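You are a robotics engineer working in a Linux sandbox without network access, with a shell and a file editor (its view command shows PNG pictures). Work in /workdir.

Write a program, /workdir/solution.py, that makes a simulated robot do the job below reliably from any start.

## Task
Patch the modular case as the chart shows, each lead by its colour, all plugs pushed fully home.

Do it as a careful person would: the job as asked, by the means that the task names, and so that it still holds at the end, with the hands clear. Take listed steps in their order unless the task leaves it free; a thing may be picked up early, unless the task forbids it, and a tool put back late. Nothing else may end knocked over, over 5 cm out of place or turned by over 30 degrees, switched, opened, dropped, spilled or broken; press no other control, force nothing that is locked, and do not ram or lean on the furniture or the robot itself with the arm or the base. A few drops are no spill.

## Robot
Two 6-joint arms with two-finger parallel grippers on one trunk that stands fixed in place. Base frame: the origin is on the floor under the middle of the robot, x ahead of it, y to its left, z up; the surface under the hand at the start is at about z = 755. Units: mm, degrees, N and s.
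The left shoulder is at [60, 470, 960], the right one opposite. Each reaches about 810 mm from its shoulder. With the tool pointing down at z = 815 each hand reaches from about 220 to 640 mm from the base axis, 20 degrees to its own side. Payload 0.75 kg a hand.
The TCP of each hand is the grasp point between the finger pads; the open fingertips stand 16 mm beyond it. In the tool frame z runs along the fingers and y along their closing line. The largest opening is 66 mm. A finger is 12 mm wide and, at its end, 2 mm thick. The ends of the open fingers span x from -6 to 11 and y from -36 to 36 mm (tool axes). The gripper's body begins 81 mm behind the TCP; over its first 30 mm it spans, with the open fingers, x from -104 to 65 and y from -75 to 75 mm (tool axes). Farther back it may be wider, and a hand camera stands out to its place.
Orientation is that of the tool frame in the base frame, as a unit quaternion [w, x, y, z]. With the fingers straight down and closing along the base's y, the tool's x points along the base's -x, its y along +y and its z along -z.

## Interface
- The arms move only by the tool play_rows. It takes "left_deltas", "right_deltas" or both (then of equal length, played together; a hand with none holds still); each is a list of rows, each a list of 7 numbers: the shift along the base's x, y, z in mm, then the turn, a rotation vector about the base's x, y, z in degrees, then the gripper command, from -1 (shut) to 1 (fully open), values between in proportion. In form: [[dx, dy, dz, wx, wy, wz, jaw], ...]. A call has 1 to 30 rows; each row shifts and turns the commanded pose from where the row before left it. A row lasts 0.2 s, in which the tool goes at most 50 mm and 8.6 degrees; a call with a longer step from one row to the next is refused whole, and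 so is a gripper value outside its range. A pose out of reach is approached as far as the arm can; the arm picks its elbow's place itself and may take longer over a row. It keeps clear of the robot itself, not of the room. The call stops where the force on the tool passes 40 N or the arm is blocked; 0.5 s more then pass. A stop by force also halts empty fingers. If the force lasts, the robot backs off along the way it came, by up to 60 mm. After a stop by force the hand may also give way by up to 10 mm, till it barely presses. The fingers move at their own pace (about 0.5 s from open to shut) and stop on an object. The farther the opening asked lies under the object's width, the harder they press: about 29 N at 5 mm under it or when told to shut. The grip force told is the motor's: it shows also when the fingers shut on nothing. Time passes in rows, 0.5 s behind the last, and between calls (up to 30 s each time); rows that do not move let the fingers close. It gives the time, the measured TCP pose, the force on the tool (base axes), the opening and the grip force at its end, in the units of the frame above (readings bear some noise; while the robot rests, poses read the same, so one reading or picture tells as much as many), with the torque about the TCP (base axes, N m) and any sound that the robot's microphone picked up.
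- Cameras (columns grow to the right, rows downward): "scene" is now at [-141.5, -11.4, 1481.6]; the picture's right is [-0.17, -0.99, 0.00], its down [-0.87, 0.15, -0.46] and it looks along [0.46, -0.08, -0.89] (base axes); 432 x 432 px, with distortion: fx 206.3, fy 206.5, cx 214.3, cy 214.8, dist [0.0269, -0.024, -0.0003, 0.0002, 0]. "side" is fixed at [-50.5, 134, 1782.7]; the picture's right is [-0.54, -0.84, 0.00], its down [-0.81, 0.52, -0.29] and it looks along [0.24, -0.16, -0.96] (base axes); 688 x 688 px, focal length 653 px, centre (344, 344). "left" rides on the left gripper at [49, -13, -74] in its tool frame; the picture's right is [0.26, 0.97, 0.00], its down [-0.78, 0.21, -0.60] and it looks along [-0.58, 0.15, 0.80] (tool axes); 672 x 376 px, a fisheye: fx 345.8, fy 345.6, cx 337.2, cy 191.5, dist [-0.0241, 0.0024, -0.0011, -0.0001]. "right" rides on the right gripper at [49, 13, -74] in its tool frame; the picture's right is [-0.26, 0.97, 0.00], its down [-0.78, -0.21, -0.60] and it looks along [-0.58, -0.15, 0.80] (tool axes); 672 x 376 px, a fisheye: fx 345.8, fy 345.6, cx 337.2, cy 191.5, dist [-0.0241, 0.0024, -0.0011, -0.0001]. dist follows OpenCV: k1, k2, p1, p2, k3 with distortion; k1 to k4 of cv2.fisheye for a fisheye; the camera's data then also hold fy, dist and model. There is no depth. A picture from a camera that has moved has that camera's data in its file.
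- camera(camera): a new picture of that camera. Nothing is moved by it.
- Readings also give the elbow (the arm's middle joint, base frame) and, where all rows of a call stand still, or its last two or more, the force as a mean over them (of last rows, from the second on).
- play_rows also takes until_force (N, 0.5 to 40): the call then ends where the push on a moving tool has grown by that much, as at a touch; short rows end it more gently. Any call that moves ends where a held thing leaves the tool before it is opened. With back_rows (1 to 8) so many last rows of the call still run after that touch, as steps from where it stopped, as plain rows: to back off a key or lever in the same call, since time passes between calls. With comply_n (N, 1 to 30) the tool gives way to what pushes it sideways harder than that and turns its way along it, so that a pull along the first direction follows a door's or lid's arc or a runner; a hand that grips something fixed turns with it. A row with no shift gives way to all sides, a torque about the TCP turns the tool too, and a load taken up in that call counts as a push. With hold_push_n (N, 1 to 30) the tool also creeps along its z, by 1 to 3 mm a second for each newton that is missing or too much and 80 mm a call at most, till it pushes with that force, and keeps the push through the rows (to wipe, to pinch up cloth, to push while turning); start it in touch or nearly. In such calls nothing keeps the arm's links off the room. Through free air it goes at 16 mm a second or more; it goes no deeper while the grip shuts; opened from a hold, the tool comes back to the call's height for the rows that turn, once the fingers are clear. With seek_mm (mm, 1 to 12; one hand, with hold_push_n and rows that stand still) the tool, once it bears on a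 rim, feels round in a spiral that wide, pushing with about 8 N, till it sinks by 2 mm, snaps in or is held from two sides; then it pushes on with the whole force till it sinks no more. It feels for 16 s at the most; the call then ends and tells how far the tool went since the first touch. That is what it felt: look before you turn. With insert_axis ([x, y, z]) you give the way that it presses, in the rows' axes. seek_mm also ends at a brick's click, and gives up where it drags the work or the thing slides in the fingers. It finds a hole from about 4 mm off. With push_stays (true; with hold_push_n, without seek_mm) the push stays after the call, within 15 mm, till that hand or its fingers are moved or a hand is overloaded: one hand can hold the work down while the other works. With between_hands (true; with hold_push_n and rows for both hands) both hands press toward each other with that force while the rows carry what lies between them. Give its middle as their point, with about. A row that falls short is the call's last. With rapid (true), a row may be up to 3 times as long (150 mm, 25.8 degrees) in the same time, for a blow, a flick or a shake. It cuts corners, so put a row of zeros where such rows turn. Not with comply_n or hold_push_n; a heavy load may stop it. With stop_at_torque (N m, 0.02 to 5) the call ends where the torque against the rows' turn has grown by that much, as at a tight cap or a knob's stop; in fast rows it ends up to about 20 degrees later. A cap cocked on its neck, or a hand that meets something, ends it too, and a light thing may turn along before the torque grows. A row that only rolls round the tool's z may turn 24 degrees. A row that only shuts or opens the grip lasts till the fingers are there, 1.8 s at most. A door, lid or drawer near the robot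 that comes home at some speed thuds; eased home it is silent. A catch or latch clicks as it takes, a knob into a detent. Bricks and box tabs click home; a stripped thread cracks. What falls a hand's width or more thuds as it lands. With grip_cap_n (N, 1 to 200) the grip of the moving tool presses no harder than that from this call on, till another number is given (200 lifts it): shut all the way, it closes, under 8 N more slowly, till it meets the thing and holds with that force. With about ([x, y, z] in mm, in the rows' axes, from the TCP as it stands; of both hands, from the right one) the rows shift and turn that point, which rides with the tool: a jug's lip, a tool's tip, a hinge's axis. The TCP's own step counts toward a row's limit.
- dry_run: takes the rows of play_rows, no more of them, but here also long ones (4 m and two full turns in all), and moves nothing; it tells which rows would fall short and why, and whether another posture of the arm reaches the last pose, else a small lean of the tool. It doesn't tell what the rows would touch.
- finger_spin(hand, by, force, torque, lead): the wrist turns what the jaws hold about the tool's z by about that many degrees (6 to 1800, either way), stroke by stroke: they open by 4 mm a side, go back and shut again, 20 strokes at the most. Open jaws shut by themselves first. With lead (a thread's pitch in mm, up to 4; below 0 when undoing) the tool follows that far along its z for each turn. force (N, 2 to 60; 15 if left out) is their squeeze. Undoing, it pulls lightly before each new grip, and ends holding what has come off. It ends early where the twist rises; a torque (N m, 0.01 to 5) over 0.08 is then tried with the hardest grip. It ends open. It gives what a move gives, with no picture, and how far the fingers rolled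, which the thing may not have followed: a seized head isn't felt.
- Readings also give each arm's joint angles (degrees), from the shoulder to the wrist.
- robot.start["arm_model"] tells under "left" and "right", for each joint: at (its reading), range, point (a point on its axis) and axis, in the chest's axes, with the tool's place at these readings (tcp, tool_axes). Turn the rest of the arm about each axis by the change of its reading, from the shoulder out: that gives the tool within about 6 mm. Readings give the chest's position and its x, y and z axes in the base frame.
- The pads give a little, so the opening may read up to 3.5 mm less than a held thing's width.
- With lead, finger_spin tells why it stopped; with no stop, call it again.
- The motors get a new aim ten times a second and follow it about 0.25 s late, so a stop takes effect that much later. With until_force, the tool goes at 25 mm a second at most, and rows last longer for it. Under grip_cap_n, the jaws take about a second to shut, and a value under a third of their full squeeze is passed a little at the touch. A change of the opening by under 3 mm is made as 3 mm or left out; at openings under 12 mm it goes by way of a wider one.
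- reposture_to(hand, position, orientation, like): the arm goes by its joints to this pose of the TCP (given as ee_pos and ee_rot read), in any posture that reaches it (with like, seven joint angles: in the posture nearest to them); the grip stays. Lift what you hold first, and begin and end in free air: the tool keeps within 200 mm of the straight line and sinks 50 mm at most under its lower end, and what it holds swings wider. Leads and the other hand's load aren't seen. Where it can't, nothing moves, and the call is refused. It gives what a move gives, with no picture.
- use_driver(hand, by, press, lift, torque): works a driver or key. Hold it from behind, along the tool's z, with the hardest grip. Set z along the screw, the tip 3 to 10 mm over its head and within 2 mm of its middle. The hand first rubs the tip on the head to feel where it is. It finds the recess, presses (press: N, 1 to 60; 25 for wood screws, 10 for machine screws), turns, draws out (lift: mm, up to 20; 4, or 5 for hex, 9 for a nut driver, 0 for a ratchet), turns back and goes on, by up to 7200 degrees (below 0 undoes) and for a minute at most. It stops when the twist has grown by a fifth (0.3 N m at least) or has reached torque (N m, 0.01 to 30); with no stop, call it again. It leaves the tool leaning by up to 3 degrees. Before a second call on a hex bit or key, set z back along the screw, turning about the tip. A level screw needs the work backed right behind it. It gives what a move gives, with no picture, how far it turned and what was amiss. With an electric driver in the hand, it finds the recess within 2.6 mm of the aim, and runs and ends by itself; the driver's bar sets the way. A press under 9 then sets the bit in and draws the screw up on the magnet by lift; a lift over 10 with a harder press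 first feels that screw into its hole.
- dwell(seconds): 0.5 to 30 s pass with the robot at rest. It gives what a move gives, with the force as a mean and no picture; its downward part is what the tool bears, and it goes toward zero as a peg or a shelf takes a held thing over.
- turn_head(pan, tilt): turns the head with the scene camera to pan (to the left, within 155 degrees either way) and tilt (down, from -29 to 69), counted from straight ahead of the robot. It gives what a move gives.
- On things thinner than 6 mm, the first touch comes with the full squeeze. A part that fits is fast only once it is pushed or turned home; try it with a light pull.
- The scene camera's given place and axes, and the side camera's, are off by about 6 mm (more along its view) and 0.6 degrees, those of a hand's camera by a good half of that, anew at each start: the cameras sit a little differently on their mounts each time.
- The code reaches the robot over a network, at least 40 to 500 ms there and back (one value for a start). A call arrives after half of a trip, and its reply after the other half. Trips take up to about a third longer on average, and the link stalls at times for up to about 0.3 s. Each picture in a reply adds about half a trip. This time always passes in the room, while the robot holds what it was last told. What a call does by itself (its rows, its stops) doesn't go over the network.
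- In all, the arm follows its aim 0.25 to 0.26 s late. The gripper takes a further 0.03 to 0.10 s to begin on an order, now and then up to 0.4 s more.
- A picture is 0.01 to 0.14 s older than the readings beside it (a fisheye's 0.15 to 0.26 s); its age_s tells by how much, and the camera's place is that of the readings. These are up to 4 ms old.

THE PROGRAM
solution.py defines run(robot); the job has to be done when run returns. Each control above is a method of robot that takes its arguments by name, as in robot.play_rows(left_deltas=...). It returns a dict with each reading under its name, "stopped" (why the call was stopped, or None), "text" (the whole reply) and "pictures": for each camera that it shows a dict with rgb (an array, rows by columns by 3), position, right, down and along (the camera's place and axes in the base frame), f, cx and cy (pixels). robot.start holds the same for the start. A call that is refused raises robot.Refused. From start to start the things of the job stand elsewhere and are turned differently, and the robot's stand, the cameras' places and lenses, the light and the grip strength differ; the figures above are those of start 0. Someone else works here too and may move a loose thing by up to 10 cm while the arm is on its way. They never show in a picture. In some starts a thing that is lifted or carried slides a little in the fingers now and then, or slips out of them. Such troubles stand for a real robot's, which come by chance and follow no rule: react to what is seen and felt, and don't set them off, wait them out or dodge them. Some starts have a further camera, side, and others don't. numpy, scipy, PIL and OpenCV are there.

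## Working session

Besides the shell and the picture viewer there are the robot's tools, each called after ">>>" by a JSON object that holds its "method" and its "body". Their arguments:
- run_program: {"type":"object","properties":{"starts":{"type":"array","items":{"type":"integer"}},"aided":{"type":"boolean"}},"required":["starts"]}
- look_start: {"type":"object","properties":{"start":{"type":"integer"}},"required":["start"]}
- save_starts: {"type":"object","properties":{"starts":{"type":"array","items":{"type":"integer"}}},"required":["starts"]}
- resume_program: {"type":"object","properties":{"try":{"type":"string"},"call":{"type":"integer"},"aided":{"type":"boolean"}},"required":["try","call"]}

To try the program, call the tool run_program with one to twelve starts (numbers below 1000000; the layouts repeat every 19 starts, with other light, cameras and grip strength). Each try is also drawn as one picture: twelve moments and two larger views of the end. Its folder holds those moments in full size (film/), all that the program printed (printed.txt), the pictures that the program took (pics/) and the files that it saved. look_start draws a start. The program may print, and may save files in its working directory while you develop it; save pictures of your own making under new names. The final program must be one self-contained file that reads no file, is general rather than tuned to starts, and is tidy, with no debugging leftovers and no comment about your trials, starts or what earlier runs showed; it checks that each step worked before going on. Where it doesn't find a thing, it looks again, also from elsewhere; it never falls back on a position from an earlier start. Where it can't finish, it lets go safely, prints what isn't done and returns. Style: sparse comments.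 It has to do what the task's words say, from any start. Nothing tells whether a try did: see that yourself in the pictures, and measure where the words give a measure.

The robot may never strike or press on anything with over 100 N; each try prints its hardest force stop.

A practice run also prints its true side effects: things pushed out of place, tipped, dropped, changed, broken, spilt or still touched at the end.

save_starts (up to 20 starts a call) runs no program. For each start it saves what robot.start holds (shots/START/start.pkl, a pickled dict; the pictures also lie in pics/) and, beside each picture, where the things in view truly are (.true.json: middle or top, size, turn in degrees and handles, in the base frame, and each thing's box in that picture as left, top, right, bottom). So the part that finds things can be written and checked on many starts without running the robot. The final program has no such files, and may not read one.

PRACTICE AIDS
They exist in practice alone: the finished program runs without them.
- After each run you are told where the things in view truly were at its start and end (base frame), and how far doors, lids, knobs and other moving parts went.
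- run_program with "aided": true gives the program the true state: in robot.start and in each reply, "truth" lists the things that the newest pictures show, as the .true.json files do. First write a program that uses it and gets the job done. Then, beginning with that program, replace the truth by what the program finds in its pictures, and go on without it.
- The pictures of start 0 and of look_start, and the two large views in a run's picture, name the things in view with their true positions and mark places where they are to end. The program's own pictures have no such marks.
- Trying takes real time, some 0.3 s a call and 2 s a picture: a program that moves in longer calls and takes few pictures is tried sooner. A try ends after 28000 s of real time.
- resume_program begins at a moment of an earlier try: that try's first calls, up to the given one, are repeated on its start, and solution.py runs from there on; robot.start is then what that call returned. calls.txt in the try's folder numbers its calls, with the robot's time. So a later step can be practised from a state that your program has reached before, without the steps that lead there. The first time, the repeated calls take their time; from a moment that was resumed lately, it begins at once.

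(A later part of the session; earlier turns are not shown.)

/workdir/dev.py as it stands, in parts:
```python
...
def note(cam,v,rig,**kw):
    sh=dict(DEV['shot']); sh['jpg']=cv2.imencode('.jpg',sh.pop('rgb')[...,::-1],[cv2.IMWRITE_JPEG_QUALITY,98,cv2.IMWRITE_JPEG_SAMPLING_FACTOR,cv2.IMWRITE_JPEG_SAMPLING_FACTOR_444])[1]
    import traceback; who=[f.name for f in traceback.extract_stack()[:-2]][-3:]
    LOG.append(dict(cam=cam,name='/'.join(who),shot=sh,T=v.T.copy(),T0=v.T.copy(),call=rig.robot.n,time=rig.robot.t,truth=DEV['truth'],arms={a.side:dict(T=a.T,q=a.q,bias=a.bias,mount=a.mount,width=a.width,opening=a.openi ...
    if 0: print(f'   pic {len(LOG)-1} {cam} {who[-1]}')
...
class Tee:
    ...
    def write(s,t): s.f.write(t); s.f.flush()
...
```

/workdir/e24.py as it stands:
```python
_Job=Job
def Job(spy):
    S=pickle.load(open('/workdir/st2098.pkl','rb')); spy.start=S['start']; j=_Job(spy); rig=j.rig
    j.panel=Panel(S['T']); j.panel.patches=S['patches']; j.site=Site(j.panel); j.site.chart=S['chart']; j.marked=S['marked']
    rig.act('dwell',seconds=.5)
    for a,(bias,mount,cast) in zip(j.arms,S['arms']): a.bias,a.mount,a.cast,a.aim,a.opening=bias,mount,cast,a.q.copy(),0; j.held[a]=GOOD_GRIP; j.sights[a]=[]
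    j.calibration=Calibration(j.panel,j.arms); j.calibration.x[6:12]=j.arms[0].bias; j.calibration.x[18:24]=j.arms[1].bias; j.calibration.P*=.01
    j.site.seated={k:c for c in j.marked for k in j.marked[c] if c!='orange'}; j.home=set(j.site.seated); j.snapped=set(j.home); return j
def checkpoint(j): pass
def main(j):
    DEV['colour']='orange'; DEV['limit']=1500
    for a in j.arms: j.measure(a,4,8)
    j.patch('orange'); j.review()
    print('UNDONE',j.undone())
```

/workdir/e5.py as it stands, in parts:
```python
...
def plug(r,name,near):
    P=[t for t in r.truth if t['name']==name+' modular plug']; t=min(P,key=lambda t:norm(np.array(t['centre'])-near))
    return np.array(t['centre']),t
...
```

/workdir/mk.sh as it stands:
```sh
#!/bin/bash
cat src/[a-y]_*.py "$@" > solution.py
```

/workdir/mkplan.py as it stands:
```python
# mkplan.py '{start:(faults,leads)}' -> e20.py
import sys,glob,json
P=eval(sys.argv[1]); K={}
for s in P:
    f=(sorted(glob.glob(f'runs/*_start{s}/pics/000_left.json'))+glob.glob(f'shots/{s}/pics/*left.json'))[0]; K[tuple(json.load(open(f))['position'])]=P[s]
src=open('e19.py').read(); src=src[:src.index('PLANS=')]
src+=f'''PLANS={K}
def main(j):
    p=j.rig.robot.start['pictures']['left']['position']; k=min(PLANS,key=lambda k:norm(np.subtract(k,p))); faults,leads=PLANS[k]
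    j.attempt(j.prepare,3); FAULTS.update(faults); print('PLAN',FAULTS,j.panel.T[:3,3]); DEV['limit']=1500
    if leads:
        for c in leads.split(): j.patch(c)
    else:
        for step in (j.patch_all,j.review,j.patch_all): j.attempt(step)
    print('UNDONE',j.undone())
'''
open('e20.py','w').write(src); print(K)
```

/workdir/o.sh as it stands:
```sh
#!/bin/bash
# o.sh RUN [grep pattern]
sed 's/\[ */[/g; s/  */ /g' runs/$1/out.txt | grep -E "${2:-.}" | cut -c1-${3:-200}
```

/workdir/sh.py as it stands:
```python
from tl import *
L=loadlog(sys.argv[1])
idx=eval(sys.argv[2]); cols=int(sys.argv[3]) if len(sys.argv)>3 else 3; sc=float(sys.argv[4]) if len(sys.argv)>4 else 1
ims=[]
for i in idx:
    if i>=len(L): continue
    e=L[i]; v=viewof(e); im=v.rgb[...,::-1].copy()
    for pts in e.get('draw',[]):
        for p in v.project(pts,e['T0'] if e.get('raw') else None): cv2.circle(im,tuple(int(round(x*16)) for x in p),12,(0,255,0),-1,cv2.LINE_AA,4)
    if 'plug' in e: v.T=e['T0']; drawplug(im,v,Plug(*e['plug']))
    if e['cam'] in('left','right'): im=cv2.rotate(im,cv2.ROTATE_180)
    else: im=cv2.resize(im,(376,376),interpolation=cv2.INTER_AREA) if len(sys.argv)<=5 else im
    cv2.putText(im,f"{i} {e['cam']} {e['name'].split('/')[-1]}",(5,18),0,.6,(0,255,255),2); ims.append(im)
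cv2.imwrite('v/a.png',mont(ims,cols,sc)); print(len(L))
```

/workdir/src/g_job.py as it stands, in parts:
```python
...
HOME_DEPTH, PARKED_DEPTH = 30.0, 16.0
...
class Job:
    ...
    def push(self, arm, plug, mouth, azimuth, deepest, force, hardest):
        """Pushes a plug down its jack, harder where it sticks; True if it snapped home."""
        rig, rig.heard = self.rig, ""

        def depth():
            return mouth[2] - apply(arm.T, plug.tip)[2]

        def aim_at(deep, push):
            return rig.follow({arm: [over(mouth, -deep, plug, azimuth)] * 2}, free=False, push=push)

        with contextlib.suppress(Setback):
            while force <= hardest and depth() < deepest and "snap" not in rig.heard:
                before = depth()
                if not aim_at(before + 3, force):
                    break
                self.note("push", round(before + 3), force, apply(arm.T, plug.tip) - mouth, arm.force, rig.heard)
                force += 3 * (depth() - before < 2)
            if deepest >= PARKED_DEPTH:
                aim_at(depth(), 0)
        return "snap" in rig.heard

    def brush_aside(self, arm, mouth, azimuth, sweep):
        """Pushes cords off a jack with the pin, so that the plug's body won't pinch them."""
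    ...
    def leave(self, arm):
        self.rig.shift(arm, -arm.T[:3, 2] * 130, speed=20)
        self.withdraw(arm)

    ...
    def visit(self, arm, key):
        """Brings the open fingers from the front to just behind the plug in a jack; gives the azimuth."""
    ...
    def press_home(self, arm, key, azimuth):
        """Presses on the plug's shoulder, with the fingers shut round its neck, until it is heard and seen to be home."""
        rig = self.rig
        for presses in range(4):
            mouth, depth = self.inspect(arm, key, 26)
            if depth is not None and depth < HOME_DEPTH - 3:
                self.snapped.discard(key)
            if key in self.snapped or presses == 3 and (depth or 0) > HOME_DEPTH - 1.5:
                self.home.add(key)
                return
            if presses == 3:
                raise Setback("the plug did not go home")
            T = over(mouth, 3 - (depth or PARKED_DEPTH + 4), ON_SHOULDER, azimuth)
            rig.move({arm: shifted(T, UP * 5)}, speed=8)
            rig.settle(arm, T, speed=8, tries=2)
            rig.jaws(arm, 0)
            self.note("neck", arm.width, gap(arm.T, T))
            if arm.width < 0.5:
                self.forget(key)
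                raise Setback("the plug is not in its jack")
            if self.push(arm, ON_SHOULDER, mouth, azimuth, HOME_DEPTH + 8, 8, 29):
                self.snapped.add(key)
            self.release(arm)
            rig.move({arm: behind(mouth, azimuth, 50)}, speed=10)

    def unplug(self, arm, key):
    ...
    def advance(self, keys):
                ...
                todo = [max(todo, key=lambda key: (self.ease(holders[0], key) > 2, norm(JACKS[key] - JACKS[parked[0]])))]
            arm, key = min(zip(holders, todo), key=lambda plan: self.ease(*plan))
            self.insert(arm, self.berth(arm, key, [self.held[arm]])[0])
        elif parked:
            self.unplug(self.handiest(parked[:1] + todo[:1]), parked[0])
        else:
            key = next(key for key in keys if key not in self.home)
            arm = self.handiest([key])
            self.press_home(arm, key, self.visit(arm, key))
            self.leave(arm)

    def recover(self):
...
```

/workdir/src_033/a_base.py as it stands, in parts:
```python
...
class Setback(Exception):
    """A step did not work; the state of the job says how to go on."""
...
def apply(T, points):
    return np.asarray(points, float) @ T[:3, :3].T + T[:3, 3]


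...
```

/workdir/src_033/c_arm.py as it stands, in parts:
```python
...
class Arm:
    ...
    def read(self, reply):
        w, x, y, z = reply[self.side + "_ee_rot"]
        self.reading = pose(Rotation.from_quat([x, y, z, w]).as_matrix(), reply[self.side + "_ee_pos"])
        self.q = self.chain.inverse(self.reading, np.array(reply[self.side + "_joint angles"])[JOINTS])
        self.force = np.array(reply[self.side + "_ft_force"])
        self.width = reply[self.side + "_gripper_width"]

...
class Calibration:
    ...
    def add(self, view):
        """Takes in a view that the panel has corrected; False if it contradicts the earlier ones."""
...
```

```bash
cd /workdir && for d in runs/0[12][0-9]_start* runs/03*_start*; do [ -f $d/out.txt ] && sed 's/\[ */[/g; s/  */ /g' $d/out.txt | grep -E "push|standing|snap|neck" | grep -B3 -A9 -E "standing.*T z=81[45] " | sed -E 's/c=.*\| T/T/; s/err=.*dir [0-9.]+//' | cut -c1-110 | sed "s/^/${d#runs/} /" ; done | head -190
```

```text
020_start0 #166 t=206 p40 push 27 11 [0.3 1.1 -27.1] [-0.7 -0.1 17.1] 
020_start0 #167 t=207 p40 push 30 11 [0.2 1.1 -28.4] [5.4 6.4 20.3] 
020_start0 #168 t=208 p40 push 28 0 [-0.1 1.2 -28.4] [-0.6 2.9 3.2] 
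020_start0 #172 t=213 p41 standing [0.59 T z=815  [0.3 0.6 -28.3]
020_start0 #176 t=217 p41 neck 6.0 [-0.6 -1.8 -1.9 -0.3 0.4 -0. ]
020_start0  >>#177 ['heard: snap']
020_start0 #177 t=218 p41 push 30 8 [0.1 -0.9 -28.7] [2.1 -2. 19.5] heard: snap
020_start0 #178 t=219 p41 push 29 0 [-0.3 -1.5 -28.9] [-6.6 -7.8 1.4] heard: snap
020_start0 #182 t=224 p42 standing [0.60 T z=813  [-0.4 -2.7 -32. ]
020_start0 #278 t=344 p63 push 8 2 [-0.2 -0.4 -10. ] [1.2 3.3 4.4] 
020_start0 #279 t=345 p63 push 13 2 [-0.4 -0.1 -12. ] [0.6 2.8 8. ] 
020_start0 #282 t=348 p64 push 15 5 [-0.4 -0.3 -17.4] [-2.2 -1. 8.7] 
020_start0 #283 t=349 p64 push 20 5 [-0.4 -0.1 -19.2] [1.7 1.8 14.2] 
020_start0 --
020_start0 #630 t=765 p123 push 26 11 [0.7 -0.3 -27.1] [2.8 -0.9 16.4] 
020_start0 #631 t=766 p123 push 30 11 [0.8 -0.3 -28.5] [6.6 -5.9 18.7] 
020_start0 #632 t=767 p123 push 28 0 [0.5 -0.6 -28.5] [-3.8 3. -1.7] 
020_start0 #636 t=772 p124 standing [0.58 T z=814  [0.5 -0.5 -28.4]
020_start0 #640 t=776 p124 neck 5.8 [0.8 -2. 0.5 -0.3 -0.3 -0.1]
020_start0  >>#641 ['heard: snap']
020_start0 #641 t=777 p124 push 28 8 [1. -1.7 -25.7] [4.3 -7.3 16.8] heard: snap
020_start0 #642 t=778 p124 push 26 0 [0.4 -1.3 -26. ] [2.6 -4.5 -10.5] heard: snap
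020_start0 #646 t=782 p125 standing [0.57 T z=813  [-0.4 1.8 -31.8]
020_start0 #719 t=880 p141 push 8 2 [-0.6 -1. -9.3] [1.2 1.4 5.7] 
020_start0 #720 t=881 p141 push 12 2 [-0.3 -1.1 -12.1] [2.2 1.3 9.7] 
020_start0 #723 t=884 p142 push 13 5 [-0.8 -2.2 -16.1] [-4.2 -4.7 5.9] 
020_start0 #724 t=885 p142 push 19 5 [-0.6 -2. -18.5] [3.7 0.7 16.2] 
020_start12 #492 t=764 p96 push 39 20 [-0.7 1.7 -37.5] [-4. 8. 26.3] 
020_start12 #493 t=766 p96 push 40 23 [-1.1 4.1 -47.1] [0.9 1.4 28.3] 
020_start12 #494 t=767 p96 push 47 0 [-0.9 2.8 -46.8] [-6.8 14.8 4.5] 
020_start12 #498 t=772 p97 standing [0.30 T z=815  [-0. -0.5 -27.4]
020_start12 #501 t=777 p97 neck 1.9 [0.5 -1.1 0.7 -0.4 0.3 -0.4]
020_start12 #502 t=778 p97 push 15 8 [0.1 -1. -16. ] [4.3 -6.2 15.5] 
020_start12 #503 t=780 p97 push 19 8 [-0.1 -1. -16. ] [-0.5 2.3 16.7] 
020_start12 #504 t=781 p97 push 19 11 [0. -1. -16.3] [-6.5 10.3 18.3] 
020_start12 #509 t=787 p98 standing [0.55 T z=816  [0.3 0.2 -27.7]
020_start12 #528 t=827 p100 standing [0.46 T z=816  [0.5 -0.2 -27.8]
020_start12 #532 t=834 p100 neck 8.1 [1.2 -1.5 0.3 -0.9 -0.3 0.1]
020_start12 #533 t=835 p100 push 27 8 [0.5 -1.8 -25.1] [-5.1 9.2 16.1] 
020_start12 #534 t=837 p100 push 28 11 [0.4 -1.5 -25.9] [-2.7 7. 23.1] 
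020_start12 --
020_start12 #536 t=839 p100 push 29 17 [0.5 0.1 -26. ] [-3.3 9.9 26.8] 
020_start12 #537 t=840 p100 push 29 20 [0.6 0.1 -26.1] [-4.9 9.7 31.6] 
020_start12 #538 t=842 p100 push 29 23 [0.6 0.2 -26.5] [-1.6 5.4 35.8] 
020_start12 #543 t=848 p101 standing [0.51 T z=815  [0. 0.1 -27.8]
020_start12 #547 t=854 p101 neck 6.2 [0.4 -0.5 0.2 0. -0.2 -0.1]
020_start12 #548 t=856 p101 push 28 8 [0.4 -1.2 -26.3] [5.2 -7.8 19.8] 
020_start12 #549 t=857 p101 push 29 11 [0.8 -1.4 -26.2] [5.8 -6.1 26.3] 
020_start12 #550 t=858 p101 push 29 14 [0.8 -1.8 -26.3] [7.5 -6.9 29.8] 
020_start12 #551 t=860 p101 push 29 17 [1.1 -1.6 -26.4] [3.2 -1.7 31.2] 
020_start12 #552 t=861 p101 push 29 20 [1. -1.1 -26.6] [-5.2 7.5 32.9] 
020_start12 #553 t=862 p101 push 30 23 [0.6 -0.9 -26.6] [-5.9 8.4 35.2] 
020_start12  >>#554 ['heard: snap', 'stopped in row 2 (left hand): the force on the tool passed its limit at 40 N (the rea
020_start12 #558 t=868 p102 standing [0.50 T z=816  [0. 0.6 -27.2]
022_start3 #803 t=951 p163 push 26 11 [-0.3 0.2 -25.5] [1.6 -1.4 17.6] 
022_start3 #804 t=952 p163 push 29 11 [0. 0.3 -27.2] [4.9 3.9 20.1] 
022_start3 #805 t=953 p163 push 27 0 [-0.1 0.4 -27.3] [0.5 -1.1 10. ] 
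022_start3 #809 t=958 p164 standing [0.65 T z=815  [0.1 0.1 -27.2]
022_start3 #812 t=962 p164 neck 5.3 [0.5 -0. 0.7 -0.1 0.2 -0. ]
022_start3 #813 t=963 p164 push 27 8 [1.4 1. -24.8] [1.8 2. 19.6] 
022_start3  >>#814 ['heard: snap']
022_start3 #814 t=964 p164 push 28 11 [1. 1. -27.2] [3.1 3.4 21.2] heard: snap
022_start3 #815 t=965 p164 push 27 0 [0.8 0.8 -27.2] [-4.8 -6.1 4. ] heard: snap
022_start3 #819 t=970 p165 standing [0.62 T z=812  [-1.8 -0.1 -31.4]
022_start48 #448 t=581 p95 push 29 8 [1.9 0.8 -28.3] [8.9 7.4 16.3] 
022_start48 #449 t=582 p95 push 31 11 [1.2 0.7 -29.9] [3.9 1.7 16.6] 
022_start48 #450 t=583 p95 push 30 0 [0.8 0.7 -30. ] [-6. -3.6 -1.5] 
022_start48 #454 t=588 p96 standing [0.55 T z=814  [0.5 0.4 -29.3]
022_start48 #458 t=594 p96 neck 5.8 [1.3 1.5 0.1 0.2 -0. -0.1]
022_start48 #459 t=595 p96 push 29 8 [2.1 1.6 -26.2] [6.7 5.7 6.3] 
022_start48  >>#460 ['heard: snap']
022_start48 #460 t=596 p96 push 29 11 [1.9 1.5 -26.8] [-1.3 0.7 18.2] heard: snap
022_start48 #461 t=597 p96 push 27 0 [0.9 1.1 -26.7] [1.3 2.1 -4.9] heard: snap
022_start48 #465 t=602 p97 standing [0.55 T z=813  [-1. -0.9 -31. ]
022_start48 #536 t=697 p114 push 8 2 [-0.4 0.2 -9.2] [-7.8 7. 1.5] 
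022_start48 #537 t=698 p114 push 12 2 [-0.3 0.3 -12.5] [1.9 -2.5 8.1] 
022_start48 #540 t=701 p115 push 16 5 [0.1 0.4 -17.1] [6.6 -7.3 10.4] 
022_start48 --
022_start48 #898 t=1151 p188 push 27 11 [-0.1 -0.1 -27.5] [7.1 -11.3 18.1] 
022_start48 #899 t=1152 p188 push 30 11 [0.1 -0.1 -28.5] [-1.9 6.3 17.1] 
022_start48 #900 t=1153 p188 push 29 0 [0.3 0. -28.5] [2.8 -5.8 3.9] 
022_start48 #904 t=1158 p189 standing [0.59 T z=814 err=[2.7 2.4 -0. ] tilt 0.1/1 [0.2 0. -28.3]
022_start48 #908 t=1163 p189 neck 5.8 [-0.2 0.5 0. 0. -0.1 -0.1]
022_start48  >>#909 ['heard: snap']
022_start48 #909 t=1164 p189 push 28 8 [0.3 -0.2 -27.9] [-5.8 9. 13.5] heard: snap
022_start48 #910 t=1165 p189 push 28 0 [0.3 0. -27.8] [-5.5 12.6 0.9] heard: snap
022_start48 #914 t=1169 p190 standing [0.55 T z=812 err=[1.3 2.4 -1.1] tilt 3.0/0 [-2. -0.2 -31.3]
022_start48 #931 t=1192 p193 push 9 2 [-0.5 -0.3 -10.3] [0.4 2.5 2.6] 
022_start48 #932 t=1193 p193 push 13 2 [0.4 0.3 -12.8] [-3.6 -3.1 7.5] 
022_start48 #935 t=1196 p194 push 16 5 [0.9 0.6 -16. ] [7.9 4.6 10.4] 
022_start48 #936 t=1197 p194 push 19 5 [0.7 0.4 -16.6] [-7. -2.6 10.4] 
023_start20 #564 t=736 p119 push 22 8 [0.8 0.9 -19.7] [-8.2 -6.6 17. ] 
023_start20 #565 t=737 p119 push 23 11 [0.8 0.9 -20. ] [-5.1 -3.7 20.3] 
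023_start20 #566 t=738 p119 push 20 0 [0.6 0.9 -20.1] [-4.6 -2. 5. ] 
023_start20 #570 t=742 p120 standing [0.58 T z=814  [0.2 0.6 -19.6]
023_start20 #573 t=747 p120 neck 5.1 [0.7 1.4 0.5 -0.1 -0.2 0.2]
023_start20 #574 t=748 p120 push 19 8 [1.4 1.9 -16.3] [4. 2.7 22.4] 
023_start20 #575 t=749 p120 push 19 11 [-0. 0.4 -19. ] [1.8 1. 19.2] 
023_start20 #576 t=750 p120 push 22 11 [-0.3 0.1 -21.8] [2.3 2.4 20.2] 
023_start20 #577 t=751 p120 push 25 11 [-0.2 0.8 -24.3] [1.6 1.9 21.7] 
023_start20  >>#578 ['heard: snap']
023_start20 #578 t=752 p120 push 27 11 [0.2 0.5 -26.5] [-5.7 -2.3 19.2] heard: snap
023_start20 #579 t=754 p120 push 27 0 [-0.1 0.4 -26.5] [-7.3 -2.4 0.1] heard: snap
023_start20 #583 t=758 p121 standing [0.60 T z=814  [-1. -1.2 -31.3]
023_start20 #648 t=848 p137 push 6 2 [-0.2 0.6 -8.3] [0. 0.5 3.3] 
023_start20 #649 t=849 p137 push 11 2 [0.2 0.4 -10.4] [-0.5 -0.8 6.5] 
023_start20 #650 t=850 p137 push 13 2 [0.3 0. -11.5] [-3.2 6.4 5.9] 
023_start20 #653 t=853 p138 push 15 2 [0.2 -0.1 -11.9] [1.8 -7.2 9.3] 
023_start20 #654 t=854 p138 push 15 5 [0.3 0.2 -15.9] [6.1 -12.9 12.2] 
023_start20 #655 t=855 p138 push 19 5 [0.3 0.1 -15.9] [-3. 2.8 9.4] 
023_start20 #656 t=856 p138 push 16 0 [0.4 -0. -16.9] [-2.8 8.5 -0.1] 
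023_start20 #678 t=885 p141 push 8 2 [-0.4 -0. -8.4] [3.8 1.7 6.4] 
023_start20 #679 t=886 p141 push 11 2 [-0.2 -0.2 -10.9] [1.8 1.3 7.8] 
023_start23 #893 t=1354 p170 push 28 11 [-0. 0.2 -27.1] [5. 3.3 22.7] 
023_start23 #894 t=1356 p170 push 30 11 [-0.1 0.3 -28.7] [3.9 2.5 22.6] 
023_start23 #895 t=1357 p170 push 29 0 [-0.3 0.3 -28.8] [-9.1 -0.3 3.9] 
023_start23 #899 t=1362 p171 standing [0.59 T z=814  [0. 0.3 -28.1]
023_start23 #903 t=1368 p171 neck 5.6 [-1. 0.2 -0.3 0.2 0.1 0.2]
023_start23 #904 t=1370 p171 push 28 8 [1. 1.8 -26.1] [-1.6 -2. 21.2] 
023_start23  >>#905 ['heard: snap']
023_start23 #905 t=1371 p171 push 29 11 [-0.1 1.1 -28. ] [-4.4 -3.8 25.5] heard: snap
023_start23 #906 t=1372 p171 push 28 0 [-0.1 0.6 -27.9] [8.3 4.5 -5.5] heard: snap
023_start23 #910 t=1378 p172 standing [0.60 T z=812  [-0. -1.3 -31.5]
023_start35  >>#300 ['heard: snap']
023_start35 #300 t=385 p64 push 30 11 [0.6 -0.1 -29.7] [4.3 -8.3 20.8] heard: snap
023_start35 #301 t=386 p64 push 30 0 [0.2 -0. -29.8] [-3.7 7.9 3.3] heard: snap
023_start35 #305 t=390 p65 standing [0.57 T z=814 err=[0.6 -1.4 0.4] tilt 1.7/1 [0.3 -0.1 -28. ]
023_start35 #309 t=395 p65 neck 5.8 [0.6 -2.1 -0.6 -0.2 0.2 0.1]
023_start35 #310 t=396 p65 push 29 8 [0.7 -2.2 -25.3] [5.9 -9.5 2.7] 
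023_start35 #311 t=397 p65 push 28 11 [0.8 -2. -26.1] [0.3 3.2 18. ] 
023_start35 #312 t=398 p65 push 29 14 [1.2 -1.9 -26.4] [-1.3 3.9 21.2] 
023_start35 #313 t=399 p65 push 29 17 [1.3 -2. -26.4] [3.4 -6.9 29.6] 
023_start35 #314 t=400 p65 push 29 20 [1.4 -2.1 -26.5] [3.9 -8.1 32.2] 
023_start35 #315 t=401 p65 push 30 23 [1.4 -1.9 -27.4] [4.7 -7.8 32.3] 
023_start35 #316 t=402 p65 push 30 26 [1.4 -1.7 -27.8] [3.8 -7.2 36.9] 
023_start35 #321 t=408 p66 standing [0.52 T z=812 err=[0.6 -1.5 -0.9] tilt 1.6/1 [-1.3 0.9 -31.2]
024_start32 #195 t=260 p42 push 23 23 [1.7 -1.4 -21.5] [5.9 -9.6 31.7] 
024_start32 #196 t=262 p42 push 25 26 [0.8 -0.4 -25.4] [6.5 -10.7 34.4] 
024_start32 #197 t=263 p42 push 28 26 [0.6 0.1 -26.5] [-0.4 -1.7 32.6] 
024_start32 #202 t=268 p43 standing [0.65 T z=815 err=[0.5 1.5 -2.7] tilt 0.5/1 [0.2 -0.5 -28.7]
024_start32 #267 t=359 p59 push 8 2 [0.4 0.3 -10.3] [-2.3 -2.5 3.8] 
024_start32 #268 t=360 p59 push 13 2 [0.5 0.4 -12.8] [-1.2 -0.1 8.3] 
024_start32 #271 t=363 p60 push 16 5 [0.3 0.2 -17.6] [2.3 3.9 9.7] 
024_start32 #272 t=364 p60 push 21 5 [0.5 0.2 -19.1] [2.2 2.7 15.8] 
024_start32 #273 t=366 p60 push 22 8 [1.1 0.8 -19.9] [-2.4 -2.1 19. ] 
024_start32 #274 t=367 p60 push 23 11 [0.8 0.3 -22.9] [-0.3 0.5 17.4] 
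024_start32 #275 t=368 p60 push 26 11 [0.7 0.5 -27. ] [2.3 4.9 19.2] 
024_start32  >>#276 ['heard: snap']
024_start32 #276 t=369 p60 push 30 11 [0.2 -0.1 -29. ] [-3.1 -4. 18.1] heard: snap
026_start24 #315 t=497 p67 push 24 11 [0.6 0. -23.9] [0.2 0.6 15.8] 
026_start24 #316 t=498 p67 push 27 11 [1. -0.1 -27.8] [6.7 -9.8 19.9] 
026_start24 #317 t=499 p67 push 31 11 [1. -0.2 -27.8] [-3.2 6. 18.7] 
026_start24 #322 t=505 p68 standing [0.54 T z=815  [0.3 -0.1 -27.2]
026_start24 #326 t=510 p68 neck 5.2 [0.5 -0.5 0.9 0.1 0.2 -0.1]
026_start24 #327 t=512 p68 push 26 8 [2.1 -1.3 -24. ] [4.1 -4.4 17. ] 
026_start24  >>#328 ['heard: snap']
026_start24 #328 t=513 p68 push 27 11 [1.4 -0.8 -25.7] [5.2 -6.5 20.9] heard: snap
026_start24 #333 t=518 p69 standing [0.51 T z=812  [0.6 -0.3 -30.3]
026_start24 #402 t=621 p87 push 9 2 [0.1 -0. -10.3] [3.5 1.7 7.1] 
026_start24 #403 t=622 p87 push 13 2 [0.3 0.2 -11.9] [-3.6 -2.8 8.9] 
026_start24 #406 t=625 p88 push 15 5 [0.5 0.1 -16.6] [6.6 3.8 9.9] 
026_start24 #407 t=626 p88 push 20 5 [0.1 -0.2 -17.8] [-3.4 -2.6 11.1] 
```

```bash
cd /workdir && cp -r src src_040 && python3 - <<'EOF'
p='src/g_job.py'; s=open(p).read()
s=s.replace('''                force += 3 * (depth() - before < 2)
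            if deepest >= PARKED_DEPTH:
''','''                force += 3 * (depth() - before < 2)
            if "snap" in rig.heard:  # it comes a little before the plug's stop
                aim_at(depth() + 3, force)
                self.note("push on", force, apply(arm.T, plug.tip) - mouth, arm.force)
            if deepest >= PARKED_DEPTH:
''')
s=s.replace('''        """Presses on the plug's shoulder, with the fingers shut round its neck, until it is heard and seen to be home."""
''','''        """Presses on the plug's shoulder, with the fingers shut round its neck; True once it is heard and seen to be home."""
''')
s=s.replace('''            if key in self.snapped or presses == 3 and (depth or 0) > HOME_DEPTH - 1.5:
                self.home.add(key)
                return
            if presses == 3:
                raise Setback("the plug did not go home")
''','''            heard = key in self.snapped
            if (heard or presses == 3) and (depth or heard * HOME_DEPTH) >= HOME_DEPTH - presses / 2:
                self.home.add(key)
            if key in self.home or presses == 3:
                return key in self.home
''')
s=s.replace('''            self.press_home(arm, key, self.visit(arm, key))
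            self.leave(arm)
''','''            home = self.press_home(arm, key, self.visit(arm, key))
            self.leave(arm)
            if not home:
                self.unplug(arm, key)
                raise Setback("a plug did not go home and was drawn out again")
''')
open(p,'w').write(s)
EOF
cat e19.py; ./mk.sh dev.py e24.py
```

```text
# fault injection: opens a hand at chosen moments
FAULTS={}
def drop(j,arm,why):
    print(f'#{j.rig.robot.n} FAULT {why} {j.colour} {arm.side}'); j.rig.jaws(arm,22); j.rig.jaws(arm,0); raise Setback('the held thing left the tool')
def due(j,when):
    if FAULTS.get(j.colour)==when: del FAULTS[j.colour]; return True
_pivot,_await,_insert,_enter,_hang=Job.pivot,Job.await_hanging,Job.insert,Job.enter,Job.hang
def pivot(j,arm):
    if due(j,'lifted'): drop(j,arm,'lifted')
    _pivot(j,arm)
    if due(j,'pivoted'): drop(j,arm,'pivoted')
def awaith(j,taker,centre):
    if due(j,'hung'): drop(j,j.rig.other(taker),'hung')
    return _await(j,taker,centre)
def insert(j,arm,key):
    if len(j.held)==2 and due(j,'met'): drop(j,arm,'met')
    if len(j.held)==1 and due(j,'waiting'): drop(j,arm,'waiting')
    _insert(j,arm,key)
def enter(j,arm,key,az):
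    if len(j.held)==2 and due(j,'over1'): drop(j,arm,'over1')
    if len(j.held)==1 and due(j,'over2'): drop(j,arm,'over2')
    return _enter(j,arm,key,az)
Job.pivot,Job.await_hanging,Job.insert,Job.enter=pivot,awaith,insert,enter
PLANS=[dict(red='lifted',white='met',purple='pivoted'),dict(red='over1',green='waiting'),dict(white='hung',blue='over2'),dict(red='pivoted',green='over2',orange='over1'),dict(red='waiting',orange='hung'),{},{},{}]
def main(j):
    j.attempt(j.prepare,3); k=[i for i,(x,y) in enumerate(WHERE) if norm(j.panel.T[:2,3]-[x,y])<24]
    FAULTS.update(PLANS[k[0]] if k else {}); print('PLAN',FAULTS,j.panel.T[:3,3]); DEV['limit']=1900
    for step in (j.patch_all,j.review,j.patch_all): j.attempt(step)
    print('UNDONE',j.undone())
WHERE=[(309,-50),(357,0),(407,0),(357,-50),(457,-50)]
```

>>> {"method": "resume_program", "body": {"try": "033_start2098", "call": 841, "aided": true}}

```text
start 2098: the program ran to its end; ended at 1245 s after 202 calls; force stops 3, the hardest at 40 N; side effects: none; picture: runs/041_start2098/film.png
truly, at the start (base frame, mm): red modular lead middle [237.0, 187.0, 758.0]; red modular plug middle [216.0, 81.0, 762.0], turned 52.0 degrees; red modular plug middle [252.0, 80.0, 762.0], turned 170.0 degrees; white modular lead middle [213.0, -485.0, 758.0]; white modular plug middle [204.0, -377.0, 762.0], turned 151.0 degrees; white modular plug middle [240.0, -380.0, 762.0], turned 22.0 degrees; green modular lead middle [294.0, 225.0, 758.0]; green modular plug middle [295.0, 117.0, 762.0], turned 22.0 degrees; green modular plug middle [330.0, 123.0, 762.0], turned 176.0 degrees; blue modular lead middle [311.0, -498.0, 758.0]; blue modular plug middle [286.0, -393.0, 762.0], turned 165.0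 degrees; blue modular plug middle [322.0, -391.0, 762.0], turned 24.0 degrees; orange modular lead middle [384.0, 215.0, 758.0]; orange modular plug middle [366.0, 109.0, 762.0], turned 12.0 degrees; orange modular plug middle [402.0, 108.0, 762.0], turned 173.0 degrees; purple modular lead middle [384.0, -517.0, 758.0]
truly, at the end (base frame, mm): red modular lead middle [304.0, -54.0, 909.0]; red modular plug middle [279.0, -90.0, 812.0], turned -82.0 degrees; red modular plug middle [279.0, -10.0, 812.0], turned 122.0 degrees; white modular lead middle [278.0, -94.0, 885.0]; white modular plug middle [237.0, -90.0, 812.0], turned -156.0 degrees; white modular plug middle [279.0, -130.0, 812.0], turned 61.0 degrees; green modular lead middle [248.0, -118.0, 848.0]; green modular plug middle [279.0, -210.0, 813.0], turned -25.0 degrees; green modular plug middle [237.0, -10.0, 812.0], turned 135.0 degrees; blue modular lead middle [293.0, -224.0, 892.0]; blue modular plug middle [279.0, -290.0, 812.0], turned 77.0 degrees; blue modular plug middle [237.0, -210.0, 812.0], turned -18.0 degrees; orange modular lead middle [235.0, -216.0, 905.0]; orange modular plug middle [237.0, -290.0, 812.0], turned -70.0 degrees; orange modular plug middle [237.0, -130.0, 812.0], turned 76.0 degrees; purple modular lead middle [274.0, -145.0, 869.0]
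ok sim 1244.6 wall 712
```

```bash
cd /workdir && ./o.sh 041_start2098 "push|neck|standing|snap|review|entered|lead:|stopped" 200 | tail -60; grep -n -i "stop" runs/041_start2098/calls.txt | head
```

```text
#50 t=1059 p7 push 26 11 [0.5 -0.6 -23.7] [-1.9 3.2 17.1] 
#55 t=1064 p8 standing [0.48 c=[234.1 -129. 828.8] ax=[0.01, -0.01, -1.0]] | T z=820 err=[-2.9 0.9 -1.2] tilt 0.6/1 dir 1.3 [0.2 -0.8 -23.3]
#58 t=1069 p8 neck 5.7 [0.4 -0.9 0.1 0.1 -0.2 0.1]
#59 t=1070 p8 push 23 8 [0. -0.5 -24.3] [4.1 -13.9 17.7] 
#60 t=1071 p8 push 27 8 [0. -0.7 -24.4] [-3.2 7.7 15.1] 
#61 t=1072 p8 push 27 11 [-0.2 -0.6 -24.7] [1.1 -2.7 17.9] 
#62 t=1073 p8 push 28 14 [-0.7 -1.8 -25.7] [2.1 -1.1 28.2] 
#63 t=1074 p8 push 29 17 [-0.8 -2.2 -25.7] [4.1 -16.1 33.2] 
#64 t=1075 p8 push 29 20 [-0.9 -1.8 -26. ] [2.3 -11.6 32.7] 
 >>#65 ['stopped in row 2 (left hand): the force on the tool passed its limit at 40 N (the readings are from after the stop); the commanded pose is now the measured one']
#69 t=1080 p9 standing [0.42 c=[233.9 -129.2 825.2] ax=[0.0, 0.01, -1.0]] | T z=816 err=[-3.1 0.9 -0.8] tilt 0.5/1 dir 1.6 [-0.1 -0.2 -26.9]
orange lead: the panel is not seen where it was
#92 t=1111 p14 push 9 2 [0. 0. -9.9] [1.3 -0.3 6.4] 
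#93 t=1112 p14 push 13 2 [0.6 -0. -12.4] [-0.2 1.4 13.2] 
#95 t=1114 p15 entered [0.7 -0.1 -12.7]
#96 t=1116 p15 push 16 5 [0.4 0.1 -16.7] [1. 2.7 10. ] 
#97 t=1117 p15 push 20 5 [0.9 0.2 -19.1] [1.1 -0.2 13.7] 
#98 t=1118 p15 push 22 5 [1.3 0.4 -19.5] [-1.7 -1. 18.7] 
#99 t=1119 p15 push 23 8 [1.7 0.6 -20.3] [0.9 1.6 19.4] 
#100 t=1120 p15 push 23 11 [1.2 0.6 -20.8] [-3.6 -8.9 20. ] 
#105 t=1125 p16 standing [0.61 c=[235.1 -288.3 831.7] ax=[0.0, -0.01, -1.0]] | T z=822 err=[-1.8 1.6 -0.3] tilt 0.5/0 dir 0.5 [0.1 0. -20.4]
#109 t=1130 p16 neck 5.5 [0.7 1. 1.1 -0.1 -0.3 0.1]
#110 t=1131 p16 push 19 8 [1. 1.5 -16.9] [-1. 3.8 18.9] 
#111 t=1132 p16 push 20 11 [-0.4 1.1 -18.4] [-0.5 2.7 20.2] 
#112 t=1133 p16 push 21 14 [-0.6 1. -19.3] [3. -4.6 20.9] 
#113 t=1134 p16 push 22 17 [-0.3 0.5 -21. ] [-1.4 -4.6 23.6] 
#114 t=1136 p16 push 24 20 [-0.5 0.4 -23.8] [3.4 3. 29.1] 
 >>#115 ['heard: snap']
#115 t=1136 p16 push 27 20 [-0.4 0.6 -26.9] [1. 2.2 26.3] heard: snap
#116 t=1138 p16 push on 20 [-0.1 0.9 -27.1] [3.3 0.5 33.6]
#121 t=1143 p17 standing [0.62 c=[235.2 -288.7 820.8] ax=[-0.02, -0.0, -1.0]] | T z=812 err=[-2. 1.3 -1.2] tilt 1.4/1 dir 1.4 [-1. -0.1 -31.3]
#135 t=1156 p18 standing [0.65 c=[234.1 -129.2 825.2] ax=[0.0, 0.0, -1.0]] | T z=816 err=[-2.9 0.9 -0.8] tilt 0.3/0 dir 1.6 [0.1 -0.3 -26.9]
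#139 t=1161 p18 neck 5.7 [0.2 -2. 1.3 -0.5 -0.3 -0.2]
#140 t=1162 p18 push 26 8 [0.6 -2.5 -24.3] [2.8 -11.3 19. ] 
#141 t=1164 p18 push 27 11 [0.5 -2.6 -24.3] [-0.3 0.8 19.4] 
#142 t=1164 p18 push 27 14 [0.5 -2.5 -24.3] [-0.9 0.6 22.1] 
#143 t=1166 p18 push 27 17 [0.1 -2.6 -25.1] [-0.6 0.5 26.3] 
 >>#144 ['heard: snap']
#144 t=1167 p18 push 28 20 [0.1 -2.4 -26.3] [2. -9.6 31.9] heard: snap
#145 t=1168 p18 push on 23 [-0.3 -2.2 -26.7] [-1.5 3.1 30.7]
#150 t=1173 p19 standing [0.65 c=[234.2 -129.2 825.1] ax=[-0.0, 0.01, -1.0]] | T z=816 err=[-2.8 0.9 -0.9] tilt 0.5/0 dir 0.5 [-0. -0.1 -27. ]
#154 t=1178 p19 neck 6.2 [-0.6 -0.9 -0.6 -0. -0.1 -0.4]
#155 t=1179 p19 push 28 8 [-0.6 -2.1 -26.1] [2.5 -11.4 19.8] 
#156 t=1180 p19 push 29 11 [-0.6 -2.8 -26.4] [2.6 -11.6 25.7] 
#157 t=1181 p19 push 29 14 [-1. -1.5 -27. ] [-1.5 1.1 24.9] 
#158 t=1182 p19 push 30 17 [-1.1 -1.6 -27.1] [-0.5 -0.7 27.4] 
#159 t=1183 p19 push 30 20 [-1. -1.4 -27.1] [1.5 -6.6 32.6] 
#160 t=1184 p19 push 30 23 [-1.2 -1.6 -27.5] [0. -3.6 34. ] 
 >>#161 ['stopped in row 2 (left hand): the force on the tool passed its limit at 40 N (the readings are from after the stop); the commanded pose is now the measured one']
#165 t=1189 p20 standing [0.60 c=[234. -128.9 823.3] ax=[0.02, 0.0, -1.0]] | T z=814 err=[-2.8 1.1 -0.7] tilt 1.1/1 dir 0.6 [0.7 -0.2 -28.8]
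#168 t=1193 p20 neck 5.7 [-0.5 -0.1 0.1 0.3 0.2 -0.2]
#169 t=1195 p20 push 29 8 [0.1 -1.5 -27.2] [1.8 -2.7 16.3] 
#170 t=1196 p20 push 30 11 [0. -1. -27.2] [-3.4 12.2 18.1] 
#171 t=1197 p20 push 30 14 [-0.4 -1. -27.3] [-4.4 13.6 22.1] 
#172 t=1198 p20 push 30 17 [-0.3 -0.9 -27.5] [-2.8 9.7 24.9] 
#173 t=1199 p20 push 31 20 [0.1 -0.4 -28.7] [-0.6 -1.4 30. ] 
#174 t=1200 p20 push 32 23 [-0.4 -0.5 -28.8] [0.3 -2.2 34.6] 
 >>#175 ['stopped in row 2 (left hand): the force on the tool passed its limit at 40 N (the readings are from after the stop); the commanded pose is now the measured one']
#179 t=1205 p21 standing [0.60 c=[234.1 -129.2 820.8] ax=[-0.01, 0.05, -1.0]] | T z=812 err=[-3. 1.3 -1.2] tilt 2.8/0 dir 2.8 [-0.6 1.6 -31.3]
#202 t=1245 p27 review F0:0.60/32 F1:0.59/32 F2:0.47/33 F3:0.59/32 F5:0.58/31 F7:0.60/32 B0:0.52/30 B2:0.53/31 B3:0.43/32 B5:0.55/31 B6:0.57/31 B7:0.57/31
```

```bash
cd /workdir && ./o.sh 041_start2098 "." 200 | head -40; python3 sh.py 041_start2098 "[5,6,7,8,9,18,19,20,21]" 3 0.9
```

```text
#2 t=1010 p0 held l 0.67 n1 slant 20.9 c=[3.9 0.7 10.7] tip=[20. 0.5 52.7] (own 0.67 alone 0.67 20.9 0.0) w=12.7 | T z=943 err=[-3.7 -0.3 -0.9] tilt 5.2/5
#3 t=1010 p1 held r 0.65 n1 slant 23.9 c=[1.9 0.2 13.7] tip=[20.2 1.9 54.8] (own 0.65 alone 0.65 23.9 0.0) w=12.7 | T z=944 err=[-3.8 -0.4 0.5] tilt 3.4/3 dir 1.7
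#3 t=1010 p1 state orange ['l', 'r'] []
#10 t=1010 p1 insert left (0, 3) -100 13.593147463720317 True
#13 t=1017 p2 held l 0.62 n2 slant 20.8 c=[4. 0.8 10.4] tip=[20. 0.6 52.5] (own 0.56 alone 0.57 21.1 0.2) w=12.7 | T z=893 err=[-3.1 1.3 -0.6] tilt 1.8/2 dir 1.8
#13 t=1017 p2 panel 9 [-0.1 -0.1 -0. ]
#16 t=1020 p3 held l 0.60 n3 slant 20.9 c=[4. 0.8 10.5] tip=[20. 0.5 52.6] (own 0.55 alone 0.55 21.4 0.3) w=12.7 | T z=874 err=[-2.2 0.8 -0.7] tilt 0.2/0 dir 0.2
#16 t=1020 p3 panel 0 [-0. 0. -0.]
#19 t=1023 p4 held l 0.59 n4 slant 20.9 c=[4. 0.8 10.5] tip=[20. 0.6 52.6] (own 0.58 alone 0.59 22.0 0.7) w=12.7 | T z=853 err=[-1.8 0.9 -0.4] tilt 0.1/0 dir 0.1
#19 t=1023 p4 panel 0 [-0. -0. -0.]
#19 t=1023 p4 brush 16
#27 t=1032 p5 held l 0.57 n4 slant 21.1 c=[3.9 0.8 10.7] tip=[20.2 0.5 52.6] (own 0.59 alone 0.60 20.5 0.5) w=12.7 | T z=850 err=[-1.9 1.3 -0.4] tilt 0.4/0 dir 2.6
#27 t=1032 p5 panel 0 [-0. 0. -0.]
#27 t=1032 p5 brush 24
#35 t=1042 p6 held l 0.58 n4 slant 21.3 c=[3.8 0.8 10.9] tip=[20.1 0.4 52.8] (own 0.62 alone 0.62 21.3 0.0) w=12.7 | T z=850 err=[-1.8 0.7 -0.6] tilt 0.1/1 dir 0.1
#35 t=1042 p6 panel 0 [-0. -0. -0.]
#39 t=1048 p6 push 7 2 [0.5 0.2 -5.7] [0.2 -0.2 3.4] 
#40 t=1049 p6 push 9 2 [0.5 -0.1 -7.9] [1.8 -5.7 6.5] 
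#41 t=1050 p6 push 11 2 [0.3 -0.1 -9.7] [2.8 -6.3 5.3] 
#42 t=1051 p6 push 13 5 [0.7 -0. -12.4] [0.3 -0.5 7.8] 
#44 t=1052 p7 held l 0.55 n4 slant 21.2 c=[3.7 0.8 11. ] tip=[20. 0.4 52.9] (own 0.40 alone 0.42 21.2 1.4) w=12.7 | T z=831 err=[-2.5 0.4 -1.4] tilt 0.5/1 dir 2.0
#44 t=1052 p7 entered [0.7 -0.1 -12.5]
#45 t=1054 p7 push 15 5 [0.5 -0.2 -14.9] [4.5 -7.7 8.9] 
#46 t=1055 p7 push 18 5 [0.5 -0.3 -17.2] [2. -4.7 8.9] 
#47 t=1056 p7 push 20 5 [0.5 -0.7 -18.9] [3.4 -8.7 11.6] 
#48 t=1057 p7 push 22 8 [0.8 -0.6 -20.4] [3.4 -10. 14.9] 
#49 t=1058 p7 push 23 11 [0.5 -0.7 -23.2] [4.3 -15.1 18.5] 
#50 t=1059 p7 push 26 11 [0.5 -0.6 -23.7] [-1.9 3.2 17.1] 
#55 t=1064 p8 panel 7 [0.2 0.1 -0.1]
#55 t=1064 p8 standing [0.48 c=[234.1 -129. 828.8] ax=[0.01, -0.01, -1.0]] | T z=820 err=[-2.9 0.9 -1.2] tilt 0.6/1 dir 1.3 [0.2 -0.8 -23.3]
#58 t=1069 p8 neck 5.7 [0.4 -0.9 0.1 0.1 -0.2 0.1]
#59 t=1070 p8 push 23 8 [0. -0.5 -24.3] [4.1 -13.9 17.7] 
#60 t=1071 p8 push 27 8 [0. -0.7 -24.4] [-3.2 7.7 15.1] 
#61 t=1072 p8 push 27 11 [-0.2 -0.6 -24.7] [1.1 -2.7 17.9] 
#62 t=1073 p8 push 28 14 [-0.7 -1.8 -25.7] [2.1 -1.1 28.2] 
#63 t=1074 p8 push 29 17 [-0.8 -2.2 -25.7] [4.1 -16.1 33.2] 
#64 t=1075 p8 push 29 20 [-0.9 -1.8 -26. ] [2.3 -11.6 32.7] 
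 >>#65 ['stopped in row 2 (left hand): the force on the tool passed its limit at 40 N (the readings are from after the stop); the commanded pose is now the measured one']
#69 t=1080 p9 panel 0 [-0. 0. -0.]
#69 t=1080 p9 standing [0.42 c=[233.9 -129.2 825.2] ax=[0.0, 0.01, -1.0]] | T z=816 err=[-3.1 0.9 -0.8] tilt 0.5/1 dir 1.6 [-0.1 -0.2 -26.9]
28
```

View /workdir/v/a.png

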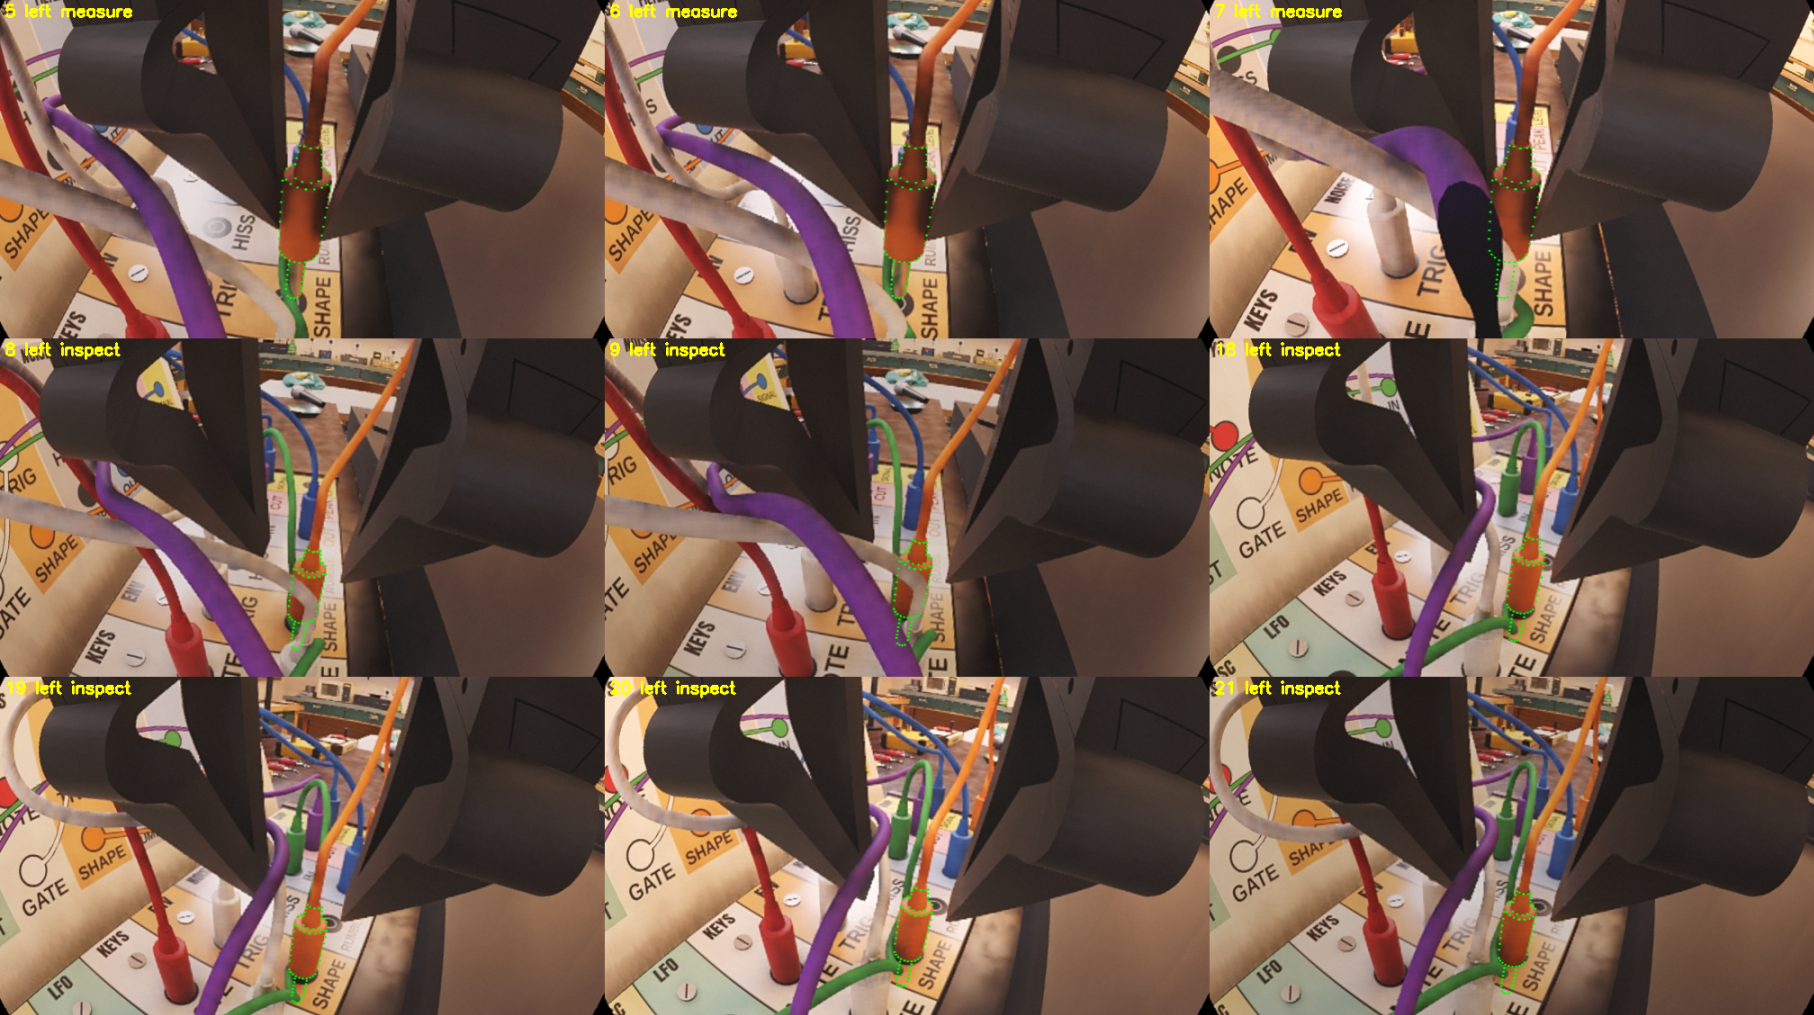

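```bash
cd /workdir && python3 mkplan.py "{s:({},'') for s in (2101,2093,3050,3098,3068,3072,3075,3039)}" >/dev/null && ./mk.sh dev.py e20.py
```

```text
(no output)
```

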